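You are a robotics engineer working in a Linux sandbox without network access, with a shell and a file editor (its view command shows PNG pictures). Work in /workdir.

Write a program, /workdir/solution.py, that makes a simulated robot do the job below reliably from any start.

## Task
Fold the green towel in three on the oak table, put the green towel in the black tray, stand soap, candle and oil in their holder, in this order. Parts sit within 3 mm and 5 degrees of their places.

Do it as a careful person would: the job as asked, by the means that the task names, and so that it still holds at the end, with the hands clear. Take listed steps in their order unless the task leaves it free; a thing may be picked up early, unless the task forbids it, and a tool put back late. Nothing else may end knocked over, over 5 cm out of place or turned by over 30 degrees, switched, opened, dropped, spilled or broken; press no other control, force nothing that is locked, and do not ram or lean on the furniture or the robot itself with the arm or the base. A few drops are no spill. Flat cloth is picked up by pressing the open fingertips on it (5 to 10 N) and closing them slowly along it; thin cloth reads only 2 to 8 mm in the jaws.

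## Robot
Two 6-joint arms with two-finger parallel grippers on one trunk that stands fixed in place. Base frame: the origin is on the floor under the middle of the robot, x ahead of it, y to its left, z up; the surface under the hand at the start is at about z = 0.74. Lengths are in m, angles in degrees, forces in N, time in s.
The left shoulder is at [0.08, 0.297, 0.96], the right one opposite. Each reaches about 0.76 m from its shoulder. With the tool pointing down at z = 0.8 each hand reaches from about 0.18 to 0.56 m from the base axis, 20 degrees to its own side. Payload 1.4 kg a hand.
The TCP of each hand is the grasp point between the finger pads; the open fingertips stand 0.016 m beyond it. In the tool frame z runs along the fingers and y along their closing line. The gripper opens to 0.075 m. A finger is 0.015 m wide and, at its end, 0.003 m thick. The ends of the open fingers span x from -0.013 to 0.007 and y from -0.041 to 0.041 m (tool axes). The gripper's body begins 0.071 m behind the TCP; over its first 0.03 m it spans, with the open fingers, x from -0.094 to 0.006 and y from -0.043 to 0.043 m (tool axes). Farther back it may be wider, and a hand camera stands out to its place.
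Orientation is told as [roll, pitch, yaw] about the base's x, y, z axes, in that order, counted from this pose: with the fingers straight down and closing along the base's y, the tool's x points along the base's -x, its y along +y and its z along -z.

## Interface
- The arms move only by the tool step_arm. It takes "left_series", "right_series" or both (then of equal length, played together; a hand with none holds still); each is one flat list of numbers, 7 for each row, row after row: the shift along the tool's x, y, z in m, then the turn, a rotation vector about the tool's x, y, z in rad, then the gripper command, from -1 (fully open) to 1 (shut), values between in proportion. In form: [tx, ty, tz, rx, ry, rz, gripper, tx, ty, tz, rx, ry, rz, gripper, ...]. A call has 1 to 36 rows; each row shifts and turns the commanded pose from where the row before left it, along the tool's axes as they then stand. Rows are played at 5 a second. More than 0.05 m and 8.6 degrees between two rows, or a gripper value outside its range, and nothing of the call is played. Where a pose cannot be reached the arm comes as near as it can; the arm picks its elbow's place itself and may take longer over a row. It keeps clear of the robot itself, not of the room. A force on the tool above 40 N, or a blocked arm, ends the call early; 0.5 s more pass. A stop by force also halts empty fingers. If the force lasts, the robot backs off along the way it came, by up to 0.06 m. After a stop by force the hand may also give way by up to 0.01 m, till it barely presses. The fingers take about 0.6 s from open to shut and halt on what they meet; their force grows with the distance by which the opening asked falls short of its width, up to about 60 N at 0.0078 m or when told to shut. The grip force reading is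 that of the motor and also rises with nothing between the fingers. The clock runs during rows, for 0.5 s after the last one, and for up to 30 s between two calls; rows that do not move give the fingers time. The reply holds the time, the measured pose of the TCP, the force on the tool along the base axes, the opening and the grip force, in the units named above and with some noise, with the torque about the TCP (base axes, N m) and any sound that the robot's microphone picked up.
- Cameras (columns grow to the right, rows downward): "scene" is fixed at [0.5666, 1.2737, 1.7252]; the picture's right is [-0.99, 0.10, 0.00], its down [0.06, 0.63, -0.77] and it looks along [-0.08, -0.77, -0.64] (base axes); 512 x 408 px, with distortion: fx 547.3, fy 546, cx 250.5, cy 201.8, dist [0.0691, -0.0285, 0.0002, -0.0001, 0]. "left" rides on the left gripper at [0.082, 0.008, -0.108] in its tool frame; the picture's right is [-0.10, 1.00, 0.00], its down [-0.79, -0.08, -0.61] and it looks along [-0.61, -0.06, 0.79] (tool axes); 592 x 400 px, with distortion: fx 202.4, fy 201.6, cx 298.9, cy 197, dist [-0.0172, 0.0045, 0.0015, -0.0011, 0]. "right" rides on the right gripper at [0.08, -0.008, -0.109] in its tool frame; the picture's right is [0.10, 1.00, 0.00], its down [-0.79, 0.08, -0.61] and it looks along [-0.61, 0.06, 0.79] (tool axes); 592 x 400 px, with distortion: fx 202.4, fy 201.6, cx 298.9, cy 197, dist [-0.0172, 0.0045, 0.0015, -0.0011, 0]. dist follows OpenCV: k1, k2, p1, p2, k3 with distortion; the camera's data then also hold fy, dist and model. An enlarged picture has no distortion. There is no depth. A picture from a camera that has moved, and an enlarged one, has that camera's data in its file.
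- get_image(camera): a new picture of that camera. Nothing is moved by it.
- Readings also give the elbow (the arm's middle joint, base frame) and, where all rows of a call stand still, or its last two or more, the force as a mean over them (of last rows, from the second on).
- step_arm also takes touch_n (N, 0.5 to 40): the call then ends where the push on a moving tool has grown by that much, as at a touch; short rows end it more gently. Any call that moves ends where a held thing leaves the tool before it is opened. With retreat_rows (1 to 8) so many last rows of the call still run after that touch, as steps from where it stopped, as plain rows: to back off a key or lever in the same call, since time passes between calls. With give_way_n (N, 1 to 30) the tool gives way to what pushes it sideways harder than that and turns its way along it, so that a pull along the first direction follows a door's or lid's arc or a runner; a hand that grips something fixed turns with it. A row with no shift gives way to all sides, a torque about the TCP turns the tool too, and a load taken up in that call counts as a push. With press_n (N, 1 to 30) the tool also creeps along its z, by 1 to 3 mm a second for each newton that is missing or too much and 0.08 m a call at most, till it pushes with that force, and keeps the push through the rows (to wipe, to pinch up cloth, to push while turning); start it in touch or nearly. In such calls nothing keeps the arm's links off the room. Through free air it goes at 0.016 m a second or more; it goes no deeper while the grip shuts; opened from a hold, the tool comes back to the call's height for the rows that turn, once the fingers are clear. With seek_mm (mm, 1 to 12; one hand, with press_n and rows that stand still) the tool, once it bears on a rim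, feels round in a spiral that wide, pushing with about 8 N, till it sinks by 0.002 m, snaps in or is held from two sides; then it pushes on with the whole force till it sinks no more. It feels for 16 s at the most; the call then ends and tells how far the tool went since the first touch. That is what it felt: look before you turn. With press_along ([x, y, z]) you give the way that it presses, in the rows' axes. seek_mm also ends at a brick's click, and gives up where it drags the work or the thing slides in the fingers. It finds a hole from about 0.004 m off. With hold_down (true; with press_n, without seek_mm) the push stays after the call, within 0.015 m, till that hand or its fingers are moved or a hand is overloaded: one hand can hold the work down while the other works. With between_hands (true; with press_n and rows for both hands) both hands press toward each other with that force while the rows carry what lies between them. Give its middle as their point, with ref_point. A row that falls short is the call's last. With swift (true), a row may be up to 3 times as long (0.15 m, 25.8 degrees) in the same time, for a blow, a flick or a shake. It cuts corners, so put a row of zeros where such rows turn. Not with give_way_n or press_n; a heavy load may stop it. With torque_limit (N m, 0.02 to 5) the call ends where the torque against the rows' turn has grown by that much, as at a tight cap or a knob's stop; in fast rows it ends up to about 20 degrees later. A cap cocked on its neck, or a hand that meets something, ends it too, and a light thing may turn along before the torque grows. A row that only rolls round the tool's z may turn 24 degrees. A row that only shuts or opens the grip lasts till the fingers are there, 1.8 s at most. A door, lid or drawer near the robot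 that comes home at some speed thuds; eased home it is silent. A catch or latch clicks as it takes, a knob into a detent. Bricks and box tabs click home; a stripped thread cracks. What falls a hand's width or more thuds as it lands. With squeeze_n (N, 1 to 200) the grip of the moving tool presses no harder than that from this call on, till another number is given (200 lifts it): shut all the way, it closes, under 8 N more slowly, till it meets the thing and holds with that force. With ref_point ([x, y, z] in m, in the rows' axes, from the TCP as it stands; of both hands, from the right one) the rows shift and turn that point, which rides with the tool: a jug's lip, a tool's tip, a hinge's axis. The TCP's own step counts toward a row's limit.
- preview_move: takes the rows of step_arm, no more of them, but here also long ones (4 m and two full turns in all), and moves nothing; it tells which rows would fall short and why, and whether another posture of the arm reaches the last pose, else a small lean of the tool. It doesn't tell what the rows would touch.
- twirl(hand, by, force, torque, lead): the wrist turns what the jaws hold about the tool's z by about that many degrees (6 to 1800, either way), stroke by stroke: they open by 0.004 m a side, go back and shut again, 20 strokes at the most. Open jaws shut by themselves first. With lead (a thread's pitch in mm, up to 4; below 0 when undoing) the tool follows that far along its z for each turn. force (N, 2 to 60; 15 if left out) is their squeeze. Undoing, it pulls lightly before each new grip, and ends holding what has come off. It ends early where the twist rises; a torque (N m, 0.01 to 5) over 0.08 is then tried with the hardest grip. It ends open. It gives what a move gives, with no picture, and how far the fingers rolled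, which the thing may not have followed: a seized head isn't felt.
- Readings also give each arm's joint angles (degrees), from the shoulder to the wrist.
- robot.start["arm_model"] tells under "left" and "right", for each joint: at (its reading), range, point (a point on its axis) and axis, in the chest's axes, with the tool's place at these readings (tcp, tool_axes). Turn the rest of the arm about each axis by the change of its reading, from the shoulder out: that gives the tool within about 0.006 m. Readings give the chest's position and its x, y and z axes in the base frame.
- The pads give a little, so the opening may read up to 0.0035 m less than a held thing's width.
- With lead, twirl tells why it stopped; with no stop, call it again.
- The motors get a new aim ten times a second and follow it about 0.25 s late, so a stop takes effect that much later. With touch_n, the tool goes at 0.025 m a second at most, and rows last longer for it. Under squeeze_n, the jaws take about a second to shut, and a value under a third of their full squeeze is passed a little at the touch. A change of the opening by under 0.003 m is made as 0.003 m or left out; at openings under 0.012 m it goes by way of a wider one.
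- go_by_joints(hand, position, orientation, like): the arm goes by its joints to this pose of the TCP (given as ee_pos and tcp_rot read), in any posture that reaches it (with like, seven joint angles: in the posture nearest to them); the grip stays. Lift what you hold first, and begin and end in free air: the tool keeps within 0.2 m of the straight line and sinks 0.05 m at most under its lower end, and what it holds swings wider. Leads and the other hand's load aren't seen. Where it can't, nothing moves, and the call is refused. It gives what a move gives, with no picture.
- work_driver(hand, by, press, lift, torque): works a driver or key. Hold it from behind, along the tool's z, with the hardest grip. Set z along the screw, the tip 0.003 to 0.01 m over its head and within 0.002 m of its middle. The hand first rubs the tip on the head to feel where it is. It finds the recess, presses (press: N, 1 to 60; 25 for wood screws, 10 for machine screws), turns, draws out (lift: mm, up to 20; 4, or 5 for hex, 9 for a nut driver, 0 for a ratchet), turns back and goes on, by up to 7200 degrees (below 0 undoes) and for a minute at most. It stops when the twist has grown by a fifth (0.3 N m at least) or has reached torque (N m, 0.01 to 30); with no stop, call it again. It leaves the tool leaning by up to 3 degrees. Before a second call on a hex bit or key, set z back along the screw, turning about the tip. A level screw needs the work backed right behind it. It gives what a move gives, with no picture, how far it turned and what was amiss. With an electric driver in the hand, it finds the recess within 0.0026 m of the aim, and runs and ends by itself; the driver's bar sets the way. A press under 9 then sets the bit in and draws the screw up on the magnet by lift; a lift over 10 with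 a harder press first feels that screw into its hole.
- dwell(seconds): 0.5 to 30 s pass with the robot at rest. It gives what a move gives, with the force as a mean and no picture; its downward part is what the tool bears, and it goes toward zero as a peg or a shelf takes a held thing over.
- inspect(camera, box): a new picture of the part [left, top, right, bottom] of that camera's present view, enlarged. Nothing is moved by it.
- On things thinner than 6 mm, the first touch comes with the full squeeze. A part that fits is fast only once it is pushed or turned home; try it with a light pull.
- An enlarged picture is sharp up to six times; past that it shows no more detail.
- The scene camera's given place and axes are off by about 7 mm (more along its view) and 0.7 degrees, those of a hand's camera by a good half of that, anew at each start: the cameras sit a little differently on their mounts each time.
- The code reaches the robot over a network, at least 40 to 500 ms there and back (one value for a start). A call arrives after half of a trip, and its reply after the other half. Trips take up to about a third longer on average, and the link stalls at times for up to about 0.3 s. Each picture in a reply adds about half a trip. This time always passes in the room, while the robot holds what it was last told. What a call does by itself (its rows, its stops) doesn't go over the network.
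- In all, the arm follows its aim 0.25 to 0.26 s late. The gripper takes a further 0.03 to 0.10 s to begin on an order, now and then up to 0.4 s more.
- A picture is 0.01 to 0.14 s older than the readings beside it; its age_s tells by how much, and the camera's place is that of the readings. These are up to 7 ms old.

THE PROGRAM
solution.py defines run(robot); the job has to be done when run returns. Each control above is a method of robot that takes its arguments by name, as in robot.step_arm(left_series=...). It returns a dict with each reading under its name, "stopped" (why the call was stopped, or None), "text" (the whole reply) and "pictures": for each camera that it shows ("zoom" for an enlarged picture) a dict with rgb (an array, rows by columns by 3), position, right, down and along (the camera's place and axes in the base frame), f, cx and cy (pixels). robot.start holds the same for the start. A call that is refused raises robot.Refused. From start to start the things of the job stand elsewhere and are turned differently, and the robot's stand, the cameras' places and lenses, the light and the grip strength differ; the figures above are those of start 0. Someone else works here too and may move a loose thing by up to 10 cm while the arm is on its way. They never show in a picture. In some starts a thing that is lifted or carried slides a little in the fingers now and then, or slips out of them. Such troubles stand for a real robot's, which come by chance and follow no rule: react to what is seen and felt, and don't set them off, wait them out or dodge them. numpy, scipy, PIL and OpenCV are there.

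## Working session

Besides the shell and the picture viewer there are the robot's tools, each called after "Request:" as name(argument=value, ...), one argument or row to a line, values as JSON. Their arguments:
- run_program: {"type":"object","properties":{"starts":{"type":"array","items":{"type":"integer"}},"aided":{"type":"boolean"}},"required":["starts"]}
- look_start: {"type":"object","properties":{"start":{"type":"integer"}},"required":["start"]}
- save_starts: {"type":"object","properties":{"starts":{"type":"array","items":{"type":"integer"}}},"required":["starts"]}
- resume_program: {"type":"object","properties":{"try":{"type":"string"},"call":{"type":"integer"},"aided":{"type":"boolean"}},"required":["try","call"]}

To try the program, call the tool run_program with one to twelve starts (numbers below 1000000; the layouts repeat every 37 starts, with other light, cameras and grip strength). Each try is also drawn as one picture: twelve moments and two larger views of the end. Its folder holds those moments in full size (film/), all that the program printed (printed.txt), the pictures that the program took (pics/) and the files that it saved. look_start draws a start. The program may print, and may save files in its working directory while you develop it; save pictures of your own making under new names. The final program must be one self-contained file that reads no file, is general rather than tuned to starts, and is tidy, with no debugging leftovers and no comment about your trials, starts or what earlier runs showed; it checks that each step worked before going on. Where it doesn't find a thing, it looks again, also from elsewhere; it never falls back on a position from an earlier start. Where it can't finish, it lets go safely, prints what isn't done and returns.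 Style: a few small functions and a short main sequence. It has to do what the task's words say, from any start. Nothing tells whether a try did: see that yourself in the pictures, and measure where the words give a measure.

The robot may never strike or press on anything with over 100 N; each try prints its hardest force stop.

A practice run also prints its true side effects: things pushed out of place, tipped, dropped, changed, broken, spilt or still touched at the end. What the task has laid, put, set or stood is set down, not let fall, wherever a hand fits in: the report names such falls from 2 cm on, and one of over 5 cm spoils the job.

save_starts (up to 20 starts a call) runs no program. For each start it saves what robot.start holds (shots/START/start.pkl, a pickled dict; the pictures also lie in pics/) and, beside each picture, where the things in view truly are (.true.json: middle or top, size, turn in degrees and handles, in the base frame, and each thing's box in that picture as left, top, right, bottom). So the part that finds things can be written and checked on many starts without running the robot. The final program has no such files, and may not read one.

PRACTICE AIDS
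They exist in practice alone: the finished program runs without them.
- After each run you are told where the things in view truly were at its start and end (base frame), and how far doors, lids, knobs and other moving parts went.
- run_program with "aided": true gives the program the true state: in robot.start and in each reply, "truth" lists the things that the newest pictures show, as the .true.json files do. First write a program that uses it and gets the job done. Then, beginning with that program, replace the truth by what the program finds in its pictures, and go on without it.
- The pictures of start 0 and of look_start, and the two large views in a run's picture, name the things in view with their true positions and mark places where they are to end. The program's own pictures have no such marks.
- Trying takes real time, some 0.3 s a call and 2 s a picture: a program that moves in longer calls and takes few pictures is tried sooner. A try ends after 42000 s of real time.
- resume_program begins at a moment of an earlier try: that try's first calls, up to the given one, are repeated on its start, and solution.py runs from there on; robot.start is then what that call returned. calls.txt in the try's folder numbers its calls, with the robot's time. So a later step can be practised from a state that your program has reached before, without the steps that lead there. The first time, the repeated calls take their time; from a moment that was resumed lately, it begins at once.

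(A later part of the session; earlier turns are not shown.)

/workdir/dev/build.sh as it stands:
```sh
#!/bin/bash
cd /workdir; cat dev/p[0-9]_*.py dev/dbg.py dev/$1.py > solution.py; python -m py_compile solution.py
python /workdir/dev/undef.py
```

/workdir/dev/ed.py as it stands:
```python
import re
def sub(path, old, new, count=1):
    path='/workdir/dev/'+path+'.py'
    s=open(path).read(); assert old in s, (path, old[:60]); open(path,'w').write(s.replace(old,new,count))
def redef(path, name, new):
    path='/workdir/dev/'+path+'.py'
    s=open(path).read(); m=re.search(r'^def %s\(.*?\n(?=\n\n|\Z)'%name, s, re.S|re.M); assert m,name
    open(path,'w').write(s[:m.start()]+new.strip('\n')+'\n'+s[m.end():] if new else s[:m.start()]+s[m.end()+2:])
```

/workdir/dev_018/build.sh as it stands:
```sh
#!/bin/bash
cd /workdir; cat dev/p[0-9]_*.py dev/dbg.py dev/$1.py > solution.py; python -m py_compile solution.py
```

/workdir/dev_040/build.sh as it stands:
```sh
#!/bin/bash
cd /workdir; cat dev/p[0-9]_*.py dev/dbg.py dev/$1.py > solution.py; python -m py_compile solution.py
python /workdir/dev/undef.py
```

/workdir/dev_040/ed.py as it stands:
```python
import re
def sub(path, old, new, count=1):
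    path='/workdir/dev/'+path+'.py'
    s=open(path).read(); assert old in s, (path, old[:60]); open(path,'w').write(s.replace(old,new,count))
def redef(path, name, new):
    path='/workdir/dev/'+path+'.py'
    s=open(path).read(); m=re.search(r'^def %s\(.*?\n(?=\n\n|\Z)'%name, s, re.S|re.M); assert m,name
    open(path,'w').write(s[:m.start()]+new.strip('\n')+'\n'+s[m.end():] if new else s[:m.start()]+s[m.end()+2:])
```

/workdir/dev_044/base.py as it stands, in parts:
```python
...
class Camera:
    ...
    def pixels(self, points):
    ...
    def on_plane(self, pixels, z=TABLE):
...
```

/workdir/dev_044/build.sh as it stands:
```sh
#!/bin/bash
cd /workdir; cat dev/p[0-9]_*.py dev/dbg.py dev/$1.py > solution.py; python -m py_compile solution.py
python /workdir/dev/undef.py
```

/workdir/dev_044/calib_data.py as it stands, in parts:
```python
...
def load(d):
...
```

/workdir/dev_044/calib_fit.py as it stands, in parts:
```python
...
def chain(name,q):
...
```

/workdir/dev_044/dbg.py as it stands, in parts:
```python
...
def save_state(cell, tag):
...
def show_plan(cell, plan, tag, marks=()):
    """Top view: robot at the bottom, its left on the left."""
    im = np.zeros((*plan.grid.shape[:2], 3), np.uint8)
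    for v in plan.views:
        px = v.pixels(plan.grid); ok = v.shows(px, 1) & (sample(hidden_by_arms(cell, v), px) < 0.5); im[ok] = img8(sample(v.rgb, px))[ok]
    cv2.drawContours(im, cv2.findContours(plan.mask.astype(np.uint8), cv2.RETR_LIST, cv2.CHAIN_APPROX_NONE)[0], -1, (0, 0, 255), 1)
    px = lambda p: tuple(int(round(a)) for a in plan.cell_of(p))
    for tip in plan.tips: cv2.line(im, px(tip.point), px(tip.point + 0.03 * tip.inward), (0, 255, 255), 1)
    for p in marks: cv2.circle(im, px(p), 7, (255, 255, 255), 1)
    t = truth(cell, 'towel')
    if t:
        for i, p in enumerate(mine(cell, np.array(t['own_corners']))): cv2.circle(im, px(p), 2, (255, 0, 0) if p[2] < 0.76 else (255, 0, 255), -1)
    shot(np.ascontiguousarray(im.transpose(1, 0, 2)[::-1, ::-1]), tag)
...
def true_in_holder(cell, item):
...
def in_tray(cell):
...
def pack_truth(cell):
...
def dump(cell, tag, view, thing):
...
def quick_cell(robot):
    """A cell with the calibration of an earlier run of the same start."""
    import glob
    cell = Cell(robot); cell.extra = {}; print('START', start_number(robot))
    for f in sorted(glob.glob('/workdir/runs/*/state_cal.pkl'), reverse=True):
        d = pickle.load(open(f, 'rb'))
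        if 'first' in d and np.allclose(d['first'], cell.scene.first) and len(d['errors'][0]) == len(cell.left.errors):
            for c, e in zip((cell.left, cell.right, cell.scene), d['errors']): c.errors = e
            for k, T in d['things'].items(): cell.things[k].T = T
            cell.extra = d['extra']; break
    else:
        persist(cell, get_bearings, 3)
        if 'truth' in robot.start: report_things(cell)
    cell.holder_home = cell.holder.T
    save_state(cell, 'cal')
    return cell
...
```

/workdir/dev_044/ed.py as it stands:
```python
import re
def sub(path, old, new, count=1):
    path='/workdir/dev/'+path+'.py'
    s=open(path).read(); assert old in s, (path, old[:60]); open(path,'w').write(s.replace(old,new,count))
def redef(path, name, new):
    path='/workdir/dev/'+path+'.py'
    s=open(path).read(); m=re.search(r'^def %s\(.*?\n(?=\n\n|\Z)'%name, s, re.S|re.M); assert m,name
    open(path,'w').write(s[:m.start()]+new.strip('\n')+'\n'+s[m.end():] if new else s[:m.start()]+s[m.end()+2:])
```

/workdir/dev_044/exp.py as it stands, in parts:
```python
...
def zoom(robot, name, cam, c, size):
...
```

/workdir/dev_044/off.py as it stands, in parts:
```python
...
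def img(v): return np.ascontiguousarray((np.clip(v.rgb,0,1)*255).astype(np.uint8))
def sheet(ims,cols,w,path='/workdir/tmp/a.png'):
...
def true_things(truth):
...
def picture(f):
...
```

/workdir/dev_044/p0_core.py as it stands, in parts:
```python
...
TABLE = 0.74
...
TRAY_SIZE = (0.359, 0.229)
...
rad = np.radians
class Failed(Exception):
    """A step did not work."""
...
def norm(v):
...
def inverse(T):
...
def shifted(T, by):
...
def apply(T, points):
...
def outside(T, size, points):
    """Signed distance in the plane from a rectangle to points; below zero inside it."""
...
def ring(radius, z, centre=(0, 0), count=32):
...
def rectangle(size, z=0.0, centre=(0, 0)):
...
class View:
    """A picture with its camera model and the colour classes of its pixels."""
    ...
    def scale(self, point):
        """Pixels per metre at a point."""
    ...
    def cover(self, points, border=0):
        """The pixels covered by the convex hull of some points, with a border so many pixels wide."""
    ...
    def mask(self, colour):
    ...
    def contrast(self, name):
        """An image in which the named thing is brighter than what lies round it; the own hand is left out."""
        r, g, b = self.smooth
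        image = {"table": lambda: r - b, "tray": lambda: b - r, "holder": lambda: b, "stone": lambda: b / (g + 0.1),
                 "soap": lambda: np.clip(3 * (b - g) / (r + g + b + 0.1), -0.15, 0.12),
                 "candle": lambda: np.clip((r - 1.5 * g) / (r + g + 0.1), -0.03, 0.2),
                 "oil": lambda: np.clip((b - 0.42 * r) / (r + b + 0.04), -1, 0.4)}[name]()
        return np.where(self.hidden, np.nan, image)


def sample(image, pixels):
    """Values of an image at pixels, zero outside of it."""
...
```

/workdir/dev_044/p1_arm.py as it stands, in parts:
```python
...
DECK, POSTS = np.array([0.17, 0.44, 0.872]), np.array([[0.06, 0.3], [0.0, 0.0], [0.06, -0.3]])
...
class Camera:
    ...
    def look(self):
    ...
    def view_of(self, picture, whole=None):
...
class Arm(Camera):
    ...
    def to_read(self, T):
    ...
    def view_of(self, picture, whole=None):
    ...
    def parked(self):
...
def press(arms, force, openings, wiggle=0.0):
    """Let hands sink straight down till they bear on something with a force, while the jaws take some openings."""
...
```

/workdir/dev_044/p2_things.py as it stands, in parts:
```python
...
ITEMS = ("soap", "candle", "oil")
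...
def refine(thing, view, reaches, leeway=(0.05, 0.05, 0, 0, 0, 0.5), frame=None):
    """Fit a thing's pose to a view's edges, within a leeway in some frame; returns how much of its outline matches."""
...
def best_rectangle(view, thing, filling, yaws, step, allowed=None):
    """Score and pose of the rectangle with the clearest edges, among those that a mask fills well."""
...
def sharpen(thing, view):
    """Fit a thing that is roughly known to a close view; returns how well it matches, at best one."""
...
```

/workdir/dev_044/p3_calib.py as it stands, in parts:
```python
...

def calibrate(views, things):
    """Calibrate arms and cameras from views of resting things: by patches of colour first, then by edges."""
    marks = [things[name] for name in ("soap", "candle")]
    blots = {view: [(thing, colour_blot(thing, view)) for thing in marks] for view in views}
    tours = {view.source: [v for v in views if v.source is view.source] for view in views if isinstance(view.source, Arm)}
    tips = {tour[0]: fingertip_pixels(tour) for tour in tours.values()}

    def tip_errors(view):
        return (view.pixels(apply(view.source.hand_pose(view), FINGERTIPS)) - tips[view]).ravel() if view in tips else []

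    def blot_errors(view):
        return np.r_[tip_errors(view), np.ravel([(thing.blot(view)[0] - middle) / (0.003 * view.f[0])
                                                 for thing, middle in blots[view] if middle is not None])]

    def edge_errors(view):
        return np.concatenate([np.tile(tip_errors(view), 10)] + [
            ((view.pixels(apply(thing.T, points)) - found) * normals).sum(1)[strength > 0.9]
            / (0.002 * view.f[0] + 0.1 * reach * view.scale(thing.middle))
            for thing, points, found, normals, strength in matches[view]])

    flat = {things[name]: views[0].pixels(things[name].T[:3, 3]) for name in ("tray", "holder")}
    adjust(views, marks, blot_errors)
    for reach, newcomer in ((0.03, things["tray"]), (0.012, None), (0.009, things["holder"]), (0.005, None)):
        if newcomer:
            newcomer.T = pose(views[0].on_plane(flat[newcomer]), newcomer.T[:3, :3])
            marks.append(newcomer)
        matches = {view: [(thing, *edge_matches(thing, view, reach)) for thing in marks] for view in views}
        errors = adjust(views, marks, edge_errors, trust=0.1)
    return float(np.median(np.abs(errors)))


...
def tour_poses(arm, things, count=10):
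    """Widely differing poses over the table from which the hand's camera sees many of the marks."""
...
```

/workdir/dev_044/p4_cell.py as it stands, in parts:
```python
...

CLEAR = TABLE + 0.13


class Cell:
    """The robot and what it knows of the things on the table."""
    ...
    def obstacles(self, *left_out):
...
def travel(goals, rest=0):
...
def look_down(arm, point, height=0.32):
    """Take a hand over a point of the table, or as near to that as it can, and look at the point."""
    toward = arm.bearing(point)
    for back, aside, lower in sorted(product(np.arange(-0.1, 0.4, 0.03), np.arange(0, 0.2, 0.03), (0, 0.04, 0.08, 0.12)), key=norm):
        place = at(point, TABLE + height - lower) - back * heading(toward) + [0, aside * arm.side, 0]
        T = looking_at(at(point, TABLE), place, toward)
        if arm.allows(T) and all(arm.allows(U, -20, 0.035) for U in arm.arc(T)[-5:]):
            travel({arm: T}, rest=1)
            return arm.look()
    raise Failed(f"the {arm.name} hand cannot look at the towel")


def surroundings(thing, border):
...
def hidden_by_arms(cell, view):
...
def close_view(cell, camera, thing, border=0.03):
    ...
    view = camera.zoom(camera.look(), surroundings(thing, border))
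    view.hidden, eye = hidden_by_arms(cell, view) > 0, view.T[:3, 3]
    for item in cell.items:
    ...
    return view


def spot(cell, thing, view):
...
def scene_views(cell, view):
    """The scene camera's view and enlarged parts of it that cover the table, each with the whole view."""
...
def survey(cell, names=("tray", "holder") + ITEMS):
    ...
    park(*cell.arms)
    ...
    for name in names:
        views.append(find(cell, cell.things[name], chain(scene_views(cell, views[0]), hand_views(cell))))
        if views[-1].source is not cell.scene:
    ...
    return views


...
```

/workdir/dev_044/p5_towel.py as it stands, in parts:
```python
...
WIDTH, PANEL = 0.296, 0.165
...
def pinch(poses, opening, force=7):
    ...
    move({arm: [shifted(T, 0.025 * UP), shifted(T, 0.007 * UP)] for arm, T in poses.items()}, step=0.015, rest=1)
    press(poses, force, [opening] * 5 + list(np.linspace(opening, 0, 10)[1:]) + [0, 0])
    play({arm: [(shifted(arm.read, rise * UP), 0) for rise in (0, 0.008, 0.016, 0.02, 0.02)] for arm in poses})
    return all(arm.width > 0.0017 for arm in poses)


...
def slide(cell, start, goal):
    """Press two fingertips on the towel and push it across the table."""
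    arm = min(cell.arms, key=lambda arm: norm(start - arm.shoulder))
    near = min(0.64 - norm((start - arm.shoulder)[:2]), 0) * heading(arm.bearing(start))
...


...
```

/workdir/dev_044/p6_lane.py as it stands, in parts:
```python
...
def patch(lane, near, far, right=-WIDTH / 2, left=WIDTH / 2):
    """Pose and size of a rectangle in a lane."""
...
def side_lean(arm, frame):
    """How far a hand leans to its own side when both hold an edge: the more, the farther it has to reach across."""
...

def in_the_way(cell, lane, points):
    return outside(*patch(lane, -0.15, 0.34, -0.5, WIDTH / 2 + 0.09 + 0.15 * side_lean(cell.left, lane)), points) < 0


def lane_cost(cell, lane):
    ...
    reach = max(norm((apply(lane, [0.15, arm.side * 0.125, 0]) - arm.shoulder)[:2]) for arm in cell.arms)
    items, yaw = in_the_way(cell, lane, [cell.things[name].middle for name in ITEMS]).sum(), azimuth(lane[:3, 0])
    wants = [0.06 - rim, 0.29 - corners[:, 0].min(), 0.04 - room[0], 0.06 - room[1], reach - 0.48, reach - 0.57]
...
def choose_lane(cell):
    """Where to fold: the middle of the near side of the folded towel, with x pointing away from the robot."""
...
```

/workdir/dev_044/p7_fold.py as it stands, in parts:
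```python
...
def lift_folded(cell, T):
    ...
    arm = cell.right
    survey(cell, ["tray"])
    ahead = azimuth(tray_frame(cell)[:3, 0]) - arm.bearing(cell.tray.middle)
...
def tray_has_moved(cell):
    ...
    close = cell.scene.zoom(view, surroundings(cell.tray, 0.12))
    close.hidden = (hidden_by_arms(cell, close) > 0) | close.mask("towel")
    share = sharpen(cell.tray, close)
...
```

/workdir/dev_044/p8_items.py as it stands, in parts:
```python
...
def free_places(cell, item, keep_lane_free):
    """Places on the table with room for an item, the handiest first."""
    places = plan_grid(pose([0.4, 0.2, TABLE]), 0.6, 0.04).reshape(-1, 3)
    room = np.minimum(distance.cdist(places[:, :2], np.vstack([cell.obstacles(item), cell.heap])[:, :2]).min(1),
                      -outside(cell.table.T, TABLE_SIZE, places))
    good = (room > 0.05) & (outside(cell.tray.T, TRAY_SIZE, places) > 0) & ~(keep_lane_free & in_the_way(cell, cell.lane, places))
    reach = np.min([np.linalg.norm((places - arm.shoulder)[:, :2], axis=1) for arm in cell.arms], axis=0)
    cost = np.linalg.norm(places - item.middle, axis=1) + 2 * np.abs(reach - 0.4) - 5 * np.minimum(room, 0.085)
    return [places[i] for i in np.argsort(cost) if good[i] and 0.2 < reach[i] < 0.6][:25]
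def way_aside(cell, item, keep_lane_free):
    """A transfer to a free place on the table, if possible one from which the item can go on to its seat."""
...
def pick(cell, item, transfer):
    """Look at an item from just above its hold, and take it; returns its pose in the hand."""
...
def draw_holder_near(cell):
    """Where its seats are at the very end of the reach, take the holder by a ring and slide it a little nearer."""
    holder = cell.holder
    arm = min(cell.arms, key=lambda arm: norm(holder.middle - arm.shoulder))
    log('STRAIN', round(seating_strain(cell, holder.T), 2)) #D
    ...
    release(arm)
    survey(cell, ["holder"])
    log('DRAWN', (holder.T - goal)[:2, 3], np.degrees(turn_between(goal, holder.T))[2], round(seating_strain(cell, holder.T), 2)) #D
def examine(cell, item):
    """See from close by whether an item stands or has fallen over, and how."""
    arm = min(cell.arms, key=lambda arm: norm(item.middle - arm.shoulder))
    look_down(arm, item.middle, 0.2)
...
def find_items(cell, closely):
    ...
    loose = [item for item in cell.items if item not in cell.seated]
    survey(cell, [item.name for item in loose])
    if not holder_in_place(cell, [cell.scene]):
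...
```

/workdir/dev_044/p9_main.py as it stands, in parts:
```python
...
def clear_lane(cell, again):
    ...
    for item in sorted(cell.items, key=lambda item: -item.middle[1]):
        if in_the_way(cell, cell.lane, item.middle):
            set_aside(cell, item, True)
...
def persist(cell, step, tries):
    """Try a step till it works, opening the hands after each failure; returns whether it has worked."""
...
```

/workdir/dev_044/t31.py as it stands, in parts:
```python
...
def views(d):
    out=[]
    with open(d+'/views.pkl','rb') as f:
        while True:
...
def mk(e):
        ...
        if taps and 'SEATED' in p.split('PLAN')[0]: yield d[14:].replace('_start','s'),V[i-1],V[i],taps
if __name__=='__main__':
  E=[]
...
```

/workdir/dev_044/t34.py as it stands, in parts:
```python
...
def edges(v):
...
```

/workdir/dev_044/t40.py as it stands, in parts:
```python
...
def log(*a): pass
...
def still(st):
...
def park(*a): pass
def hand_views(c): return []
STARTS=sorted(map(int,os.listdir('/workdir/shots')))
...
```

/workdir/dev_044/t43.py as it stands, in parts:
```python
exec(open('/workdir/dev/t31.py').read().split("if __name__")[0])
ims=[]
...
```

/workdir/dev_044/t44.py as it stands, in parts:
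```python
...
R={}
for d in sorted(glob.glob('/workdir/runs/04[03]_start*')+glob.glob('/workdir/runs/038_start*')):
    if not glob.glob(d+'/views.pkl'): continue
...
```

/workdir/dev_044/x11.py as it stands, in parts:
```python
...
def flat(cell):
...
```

```bash
cd /workdir/dev; python - <<'EOF'
from ed import *
redef('p4_cell','hidden_by_arms','''
def hidden_by_robot(cell, view):
    """The pixels of a view that the robot itself may take up."""
    image = view.hidden.astype(np.uint8)
    for part in TRUNK if view.source is cell.scene else ():
        image |= view.cover(part)
    for arm in cell.arms:
        balls = arm.balls(arm.T)[:10 if arm is view.source else None]
        for ball in balls[apply(inverse(view.T), balls[:, :3])[:, 2] > 0.1]:
            middle = np.clip(view.pixels(ball[:3]), -1e4, 1e4).astype(int).tolist()
            cv2.circle(image, middle, int(ball[3] * view.scale(ball[:3])), 1, -1)
    return image > 0
''')
sub('p4_cell','CLEAR = TABLE + 0.13\n','''CLEAR = TABLE + 0.13
TRUNK = [rectangle(2 * DECK, DECK[2])] + [np.vstack([ring(0.045, z, post) for z in (DECK[2], top)])
                                          for post, top in zip(POSTS, (0.98, 1.45, 0.98))]
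''')
sub('p4_cell','hidden_by_arms(cell, view) > 0','hidden_by_robot(cell, view)')
sub('p5_towel','hidden_by_arms','hidden_by_robot')
sub('p7_fold','(hidden_by_arms(cell, close) > 0)','hidden_by_robot(cell, close)')
sub('dbg','hidden_by_arms','hidden_by_robot')
EOF
cd ..; cat > dev/t47.py <<'EOF'
__name__='x'
exec(open('/workdir/dev/t40.py').read())
ims=[]
for st in (204,209,206):
    c,tr=still(st)
    for a in c.arms: a.read=a.to_read(a.parked())
    v=c.scene.view_of(picture(f'/workdir/runs/044_start{st}/pics/002_scene.png')); im=img(v); h=hidden_by_robot(c,v); im[h]=im[h]*0.6+[0,0,90]; ims.append(im)
sheet(ims,3,510)
EOF
python dev/t47.py
```

```text
(no output)
```

View /workdir/tmp/a.png

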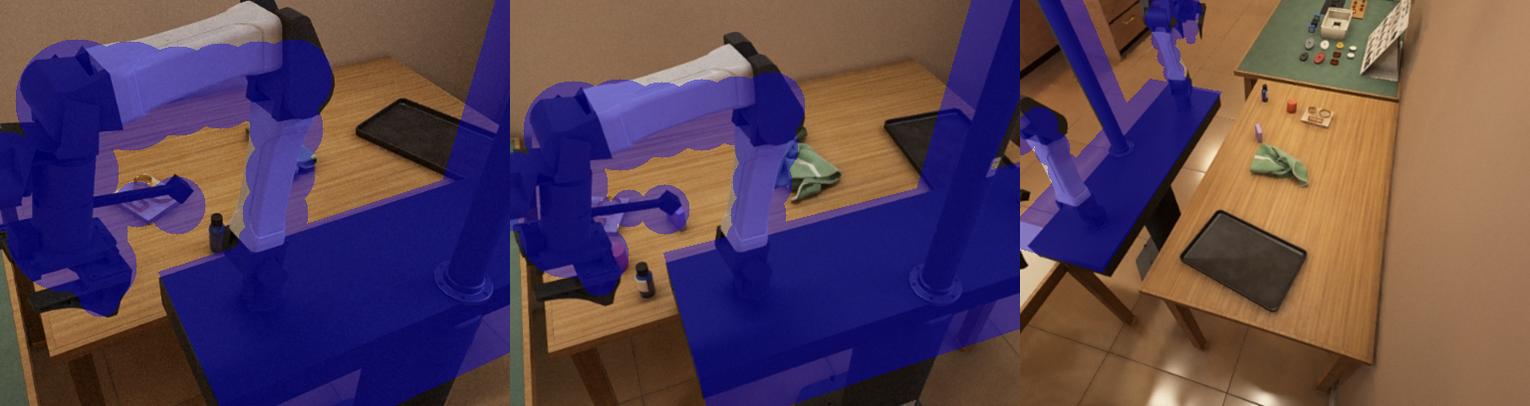

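```bash
cd /workdir; cat > dev/t48.py <<'EOF'
exec(open('/workdir/dev/t31.py').read().split("if __name__")[0])
E=[]
for d in sorted(glob.glob('/workdir/runs/04[03]_start*')+glob.glob('/workdir/runs/038_start*')):
    if glob.glob(d+'/views.pkl'): E+=[(d[14:].replace('_start','s'),e) for e in views(d) if e['name']=='oil' and e['tag'] in('find','pick') and e['true'] is not None and abs(e['true'][2,3]-0.782)<0.002 and norm(e['true'][:2,3]-e['things']['oil'][:2,3])<0.012]
def C(k,dark,lim):
    def contrast(self,name):
        r,g,b=self.smooth
        return np.where(self.hidden,np.nan,np.clip((b-0.42*r)/(r+b+0.04)+k*np.maximum(1-r/(dark*np.median(r)),0),-0.03,lim))
    return contrast
old=View.contrast
for name,f in [('old',old)]+[(p,C(*p)) for p in ((0,.5,.4),(0,.5,.2),(.5,.5,.4),(.5,.5,.2),(1,.4,.25),(1,.45,.15))]:
    View.contrast=f; R={'find':[],'pick':[]}; rng=np.random.default_rng(0)
    for d,e in E:
        v,th=mk(e);it=th['oil'];it.T=shifted(it.T,np.r_[rng.normal(size=2)*(0.008 if e['tag']=='find' else 0.004),0]);s=sharpen(it,v);R[e['tag']].append((s,1000*norm((it.T-e['true'])[:2,3])))
    print(name,*['%s n=%d share %s err %s'%(k,len(r),np.percentile(np.array(r)[:,0],[0,5,20,50]).round(2),np.percentile(np.array(r)[:,1],[50,80,95,100]).round(1)) for k,r in R.items()])
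EOF
python dev/t48.py
```

```text
old find n=29 share [0.23 0.66 0.74 0.77] err [ 1.1  2.4  2.9 21.3] pick n=52 share [0.62 0.64 0.71 0.77] err [1.9 2.9 3.8 4.7]
(0, 0.5, 0.4) find n=29 share [0.19 0.55 0.69 0.78] err [ 1.2  2.5  3.  18.6] pick n=52 share [0.59 0.61 0.66 0.74] err [1.8 2.7 3.6 4.5]
(0, 0.5, 0.2) find n=29 share [0.17 0.6  0.68 0.73] err [ 1.2  2.6  3.1 20.2] pick n=52 share [0.59 0.63 0.71 0.76] err [1.9 2.8 3.6 4.9]
(0.5, 0.5, 0.4) find n=29 share [0.38 0.7  0.75 0.84] err [1.  2.2 2.3 2.3] pick n=52 share [0.59 0.65 0.71 0.82] err [1.5 2.7 3.4 4. ]
(0.5, 0.5, 0.2) find n=29 share [0.45 0.65 0.76 0.81] err [1.  2.  2.6 2.7] pick n=52 share [0.56 0.69 0.74 0.84] err [1.8 3.  3.8 4.4]
(1, 0.4, 0.25) find n=29 share [0.37 0.68 0.71 0.8 ] err [ 1.1  2.2  2.5 10.1] pick n=52 share [0.6  0.66 0.74 0.8 ] err [1.9 3.  3.8 4.6]
(1, 0.45, 0.15) find n=29 share [0.41 0.63 0.73 0.81] err [1.1 2.1 2.6 2.9] pick n=52 share [0.63 0.67 0.74 0.82] err [2.2 3.4 4.1 4.7]
```

```bash
cd /workdir/dev; python - <<'EOF'
from ed import *
sub('p4_cell','''TRUNK = [rectangle(2 * DECK, DECK[2])] + [np.vstack([ring(0.045, z, post) for z in (DECK[2], top)])
                                          for post, top in zip(POSTS, (0.98, 1.45, 0.98))]
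''','''TRUNK = rectangle(2 * DECK, DECK[2] - 0.01), np.vstack([ring(0.04, DECK[2]), ring(0.04, 1.45)])
''')
sub('p0_core','np.clip((b - 0.42 * r) / (r + b + 0.04), -1, 0.4)}[name]()','''np.clip((b - 0.42 * r) / (r + b + 0.04) + np.maximum(0.5 - r / np.median(r), 0), -0.03, 0.35),
                 }[name]()''')
sub('p0_core','the own hand is left out','what is hidden is left out')
sub('p4_cell','cannot look at the towel','finds no place to look from')
redef('p4_cell','hand_views','''
def nearest_arm(cell, point):
    return min(cell.arms, key=lambda arm: norm(point - arm.shoulder))


def hand_views(cell, first):
    """Views of the whole table from the hands' cameras, beginning at a point."""
    points = apply(cell.table.T, list(product((-0.24, -0.06, 0.12), (0.35, 0.0, -0.35), [0.0])))
    for point in [first] + sorted(points, key=lambda point: norm(point - first)):
        arm = nearest_arm(cell, point)
        park(arm.other)
        yield (look_down(arm, point),) * 2
''')
redef('p4_cell','find','''
def find(cell, thing, overview):
    """Look for a thing with the scene camera, then with the hands' cameras; returns a close view of it."""
    before, large = thing.T, thing is cell.tray
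    for part, whole in chain(scene_views(cell, overview), hand_views(cell, (cell.table if before is None else thing).middle)):
        part.hidden = hidden_by_robot(cell, part)
        if spot(cell, thing, part):
            close = whole.source.zoom(whole, surroundings(thing, 0.04))
            close.hidden = hidden_by_robot(cell, close)
            share = sharpen(thing, close)
            shown = sample(~close.hidden, close.pixels(thing.skin)).mean()
            log('find', thing.name, whole.source.name, round(share, 2), round(shown, 2)); dump(cell, 'find', close, thing) #D
            if share > 0.5 and shown > (0.45 if large else 0.8):
                park(*cell.arms)
                return close
        thing.T = before
    raise Failed(f"the {thing.name} is not to be seen")
''')
redef('p4_cell','survey','''
def survey(cell, things):
    """Find some things, with the arms out of the way; returns a view of each."""
    park(*cell.arms)
    overview = cell.scene.look()
    return {thing: find(cell, thing, overview) for thing in things}


def survey_all(cell):
    """Find the table and all things on it; returns a view of each."""
    park(*cell.arms)
    view = cell.scene.look()
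    view.hidden = hidden_by_robot(cell, view)
    cell.table.T = best_rectangle(view, cell.table, view.mask("wood") * 0.5, rad(np.arange(-60, 61, 2)), 0.012)[1]
    refine(cell.table, view, (0.03, 0.015, 0.008))
    return {cell.table: view, **survey(cell, [cell.tray, cell.holder] + cell.items)}
''')
redef('p4_cell','get_bearings','''
def tour(cell, arm):
    """Views of the things from many poses of one hand."""
    views = []
    for T in tour_poses(arm, cell.things):
        travel({arm: T}, rest=1)
        views.append(arm.look())
    park(arm)
    return views


def get_bearings(cell, again):
    """Find all things, and calibrate the arms and cameras on them while none of them moves."""
    for camera in (*cell.arms, cell.scene) if again else ():
        camera.errors, cell.holder.T = 0 * camera.errors, None
    misfit = calibrate(survey_all(cell), [tour(cell, arm) for arm in cell.arms], cell.things)
    places = {thing: thing.middle for thing in [cell.tray, cell.holder] + cell.items[:2]}
    survey_all(cell)
    log("misfit", misfit, [round(1000 * norm(thing.middle - place)) for thing, place in places.items()]) #D
    if misfit > 1 or any(norm(thing.middle - place) > 0.012 for thing, place in places.items()):
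        raise Failed("the cameras' views do not agree")
    cell.holder_home = cell.holder.T
''')
sub('p3_calib','''def calibrate(views, things):
    """Calibrate arms and cameras from views of resting things: by patches of colour first, then by edges."""
    marks = [things[name] for name in ("soap", "candle")]''','''def calibrate(sightings, tours, things):
    """Calibrate arms and cameras from views of resting things: by patches of colour first, then by edges."""
    marks, views = [things["soap"], things["candle"]], list(chain(sightings.values(), *tours))''')
sub('p3_calib','''    tours = {view.source: [v for v in views if v.source is view.source] for view in views if isinstance(view.source, Arm)}
''','')
sub('p3_calib','for tour in tours.values()','for tour in tours')
sub('p3_calib','''{things[name]: views[0].pixels(things[name].T[:3, 3]) for name in ("tray", "holder")}''','''{thing: view.pixels(thing.T[:3, 3]) for thing, view in sightings.items()}''')
sub('p3_calib','views[0].on_plane(flat[newcomer])','sightings[newcomer].on_plane(flat[newcomer])')
sub('p5_towel','hand_views(cell))','hand_views(cell, cell.table.middle))')
sub('p5_towel','arm = min(cell.arms, key=lambda arm: norm(start - arm.shoulder))','arm = nearest_arm(cell, start)')
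sub('p7_fold','survey(cell, ["tray"])','survey(cell, [cell.tray])')
sub('p8_items','''    holder = cell.holder
    arm = min(cell.arms, key=lambda arm: norm(holder.middle - arm.shoulder))''','''    holder, arm = cell.holder, nearest_arm(cell, cell.holder.middle)''')
sub('p8_items','arm = min(cell.arms, key=lambda arm: norm(item.middle - arm.shoulder))','arm = nearest_arm(cell, item.middle)')
sub('p8_items','survey(cell, ["holder"])','survey(cell, [cell.holder])',2)
sub('p8_items','survey(cell, [item.name for item in loose])','survey(cell, loose)')
redef('p6_lane','in_the_way','''
def intrusion(cell, lane, points):
    """How far points lie within the room that the towel and the hands need; below zero outside of it."""
    return -outside(*patch(lane, -0.15, 0.34, -0.5, WIDTH / 2 + 0.09 + 0.15 * side_lean(cell.left, lane)), points)
''')
sub('p6_lane','in_the_way(cell, lane, [cell.things[name].middle for name in ITEMS]).sum()','sum(intrusion(cell, lane, item.middle) > 0 for item in cell.items)')
sub('p9_main','in_the_way(cell, cell.lane, item.middle)','intrusion(cell, cell.lane, item.middle) > 0')
sub('p8_items','''    good = (room > 0.05) & (outside(cell.tray.T, TRAY_SIZE, places) > 0) & ~(keep_lane_free & in_the_way(cell, cell.lane, places))
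''','''    depth = keep_lane_free * np.maximum(intrusion(cell, cell.lane, places) + 0.003, 0)
    good = (room > item.size[0] / 2 + 0.02) & (outside(cell.tray.T, TRAY_SIZE, places) > 0) & (depth < 0.05)
''')
sub('p8_items','- 5 * np.minimum(room, 0.085)','- 5 * np.minimum(room, 0.085) + 15 * depth')
sub('p8_items','0.6, 0.04).reshape(-1, 3)\n    room','0.6, 0.03).reshape(-1, 3)\n    room')
EOF
./build.sh x20; cd ..; cat > dev/t46.py <<'EOF'
__name__='x'
exec(open('/workdir/dev/t40.py').read())
from multiprocessing import Pool
def layout(n):
    c,tr=still(740000+n); raw=[]
    for st in STARTS:
        if st%37==n:
            for f in glob.glob(f'/workdir/shots/{st}/pics/*.true.json'):
                j=json.load(open(f)); raw+=j if isinstance(j,list) else j['things']
    tr=true_things(raw)
    for k,t in c.things.items(): t.T=tr[k].T
    if c.table.T is None:
        v=c.scene.look(); c.table.T=best_rectangle(v,c.table,v.mask("wood")*0.5,rad(np.arange(-60,61,2)),0.012)[1]
    k=np.array([t for t in raw if t['name']=='green towel'][0]['own_corners'])
    c.heap=np.vstack([p+ring(0.05,0.03,count=8) for p in np.linspace(k[0],k[2],10)[1:-1]])
    for a in c.arms: a.read=a.to_read(a.parked())
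    return c
def one(n):
    c=layout(n); c.lane=choose_lane(c); out=[n,c.lane[:2,3]]
    for item in sorted(c.items,key=lambda item:-item.middle[1]):
        if intrusion(c,c.lane,item.middle)>0:
            try:
                t=way_aside(c,item,True); item.T=t.place.T@inverse(t.pick.T)@item.T
                out.append('%s d%d r%d'%(item.name,1000*intrusion(c,c.lane,item.middle),1000*(distance.cdist([item.middle[:2]],c.obstacles(item)[:,:2]).min()-item.size[0]/2)))
            except Failed as e: out.append('FAIL '+item.name)
    return out
if sys.argv[0].endswith('t46.py'):
    for n in range(37):
        o=one(n)
        if len(o)>2: print(*o,flush=True)
EOF
nproc; time python dev/t46.py
```

```text
2
0 [0.34 0.03] oil d-1 r74
1 [ 0.33 -0.04] candle d-11 r66
2 [ 0.33 -0.06] oil d-24 r55 candle d9 r243
4 [ 0.3  -0.17] candle d-10 r96
5 [ 0.3  -0.26] candle d-18 r113 oil d-108 r69
6 [ 0.38 -0.05] oil d-17 r72
7 [ 0.33 -0.04] candle d-221 r34 soap d-11 r63
8 [ 0.37 -0.09] candle d-15 r57
9 [ 0.38 -0.04] oil d-131 r81
11 [ 0.33 -0.07] soap d-121 r46 oil d-61 r28
13 [ 0.33 -0.05] oil d-17 r76 candle d-17 r65
14 [ 0.31 -0.22] oil d-14 r51 soap d-14 r63 candle d10 r253
17 [ 0.34 -0.03] oil d-1 r77 soap d-1 r55
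18 [ 0.3  -0.27] candle d-28 r56
20 [ 0.36 -0.04] candle d-142 r82
21 [0.35 0.1 ] soap d-21 r101
22 [ 0.34 -0.05] soap d-17 r54 candle d-77 r29 oil d-77 r20
23 [ 0.3  -0.27] soap d-28 r57 oil d-118 r66 candle d1 r76
25 [ 0.33 -0.18] candle d-17 r84
27 [ 0.32 -0.14] soap d-19 r55
31 [0.33 0.01] candle d-21 r48 soap d8 r40
32 [ 0.34 -0.03] soap d-31 r69
33 [ 0.34 -0.09] oil d-135 r90
34 [ 0.33 -0.22] soap d-134 r43 oil d-14 r67
35 [ 0.33 -0.07] oil d-1 r86
real	1m34.087s
user	1m34.084s
sys	0m0.084s
```

```bash
cd /workdir/dev; python - <<'EOF'
from ed import *
sub('p8_items','+ 15 * depth','+ 40 * depth')
sub('p5_towel','''    press(poses, force, [opening] * 5 + list(np.linspace(opening, 0, 10)[1:]) + [0, 0])
''','''    if press(poses, force, [opening] * 5 + list(np.linspace(opening, 0, 10)[1:]) + [0, 0]):
        press(poses, force, [*np.arange(min(arm.width for arm in poses), 0, -0.005), 0, 0])
''')
EOF
cat > x20.py <<'EOF'
def experiment(robot):
    cell = quick_cell(robot)
    if persist(cell, clear_lane, 4):
        persist(cell, do_towel, 4); save_state(cell, 'towel')
    cell.heap = cell.heap[:0]
    while len(cell.seated) < 3 and persist(cell, do_item, 5): pass
    park(*cell.arms); cell.scene.look()
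    log('RESULT', [true_in_holder(cell, cell.things[n]) for n in ITEMS], pack_truth(cell), in_tray(cell))
EOF
./build.sh x20
```

```text
(no output)
```

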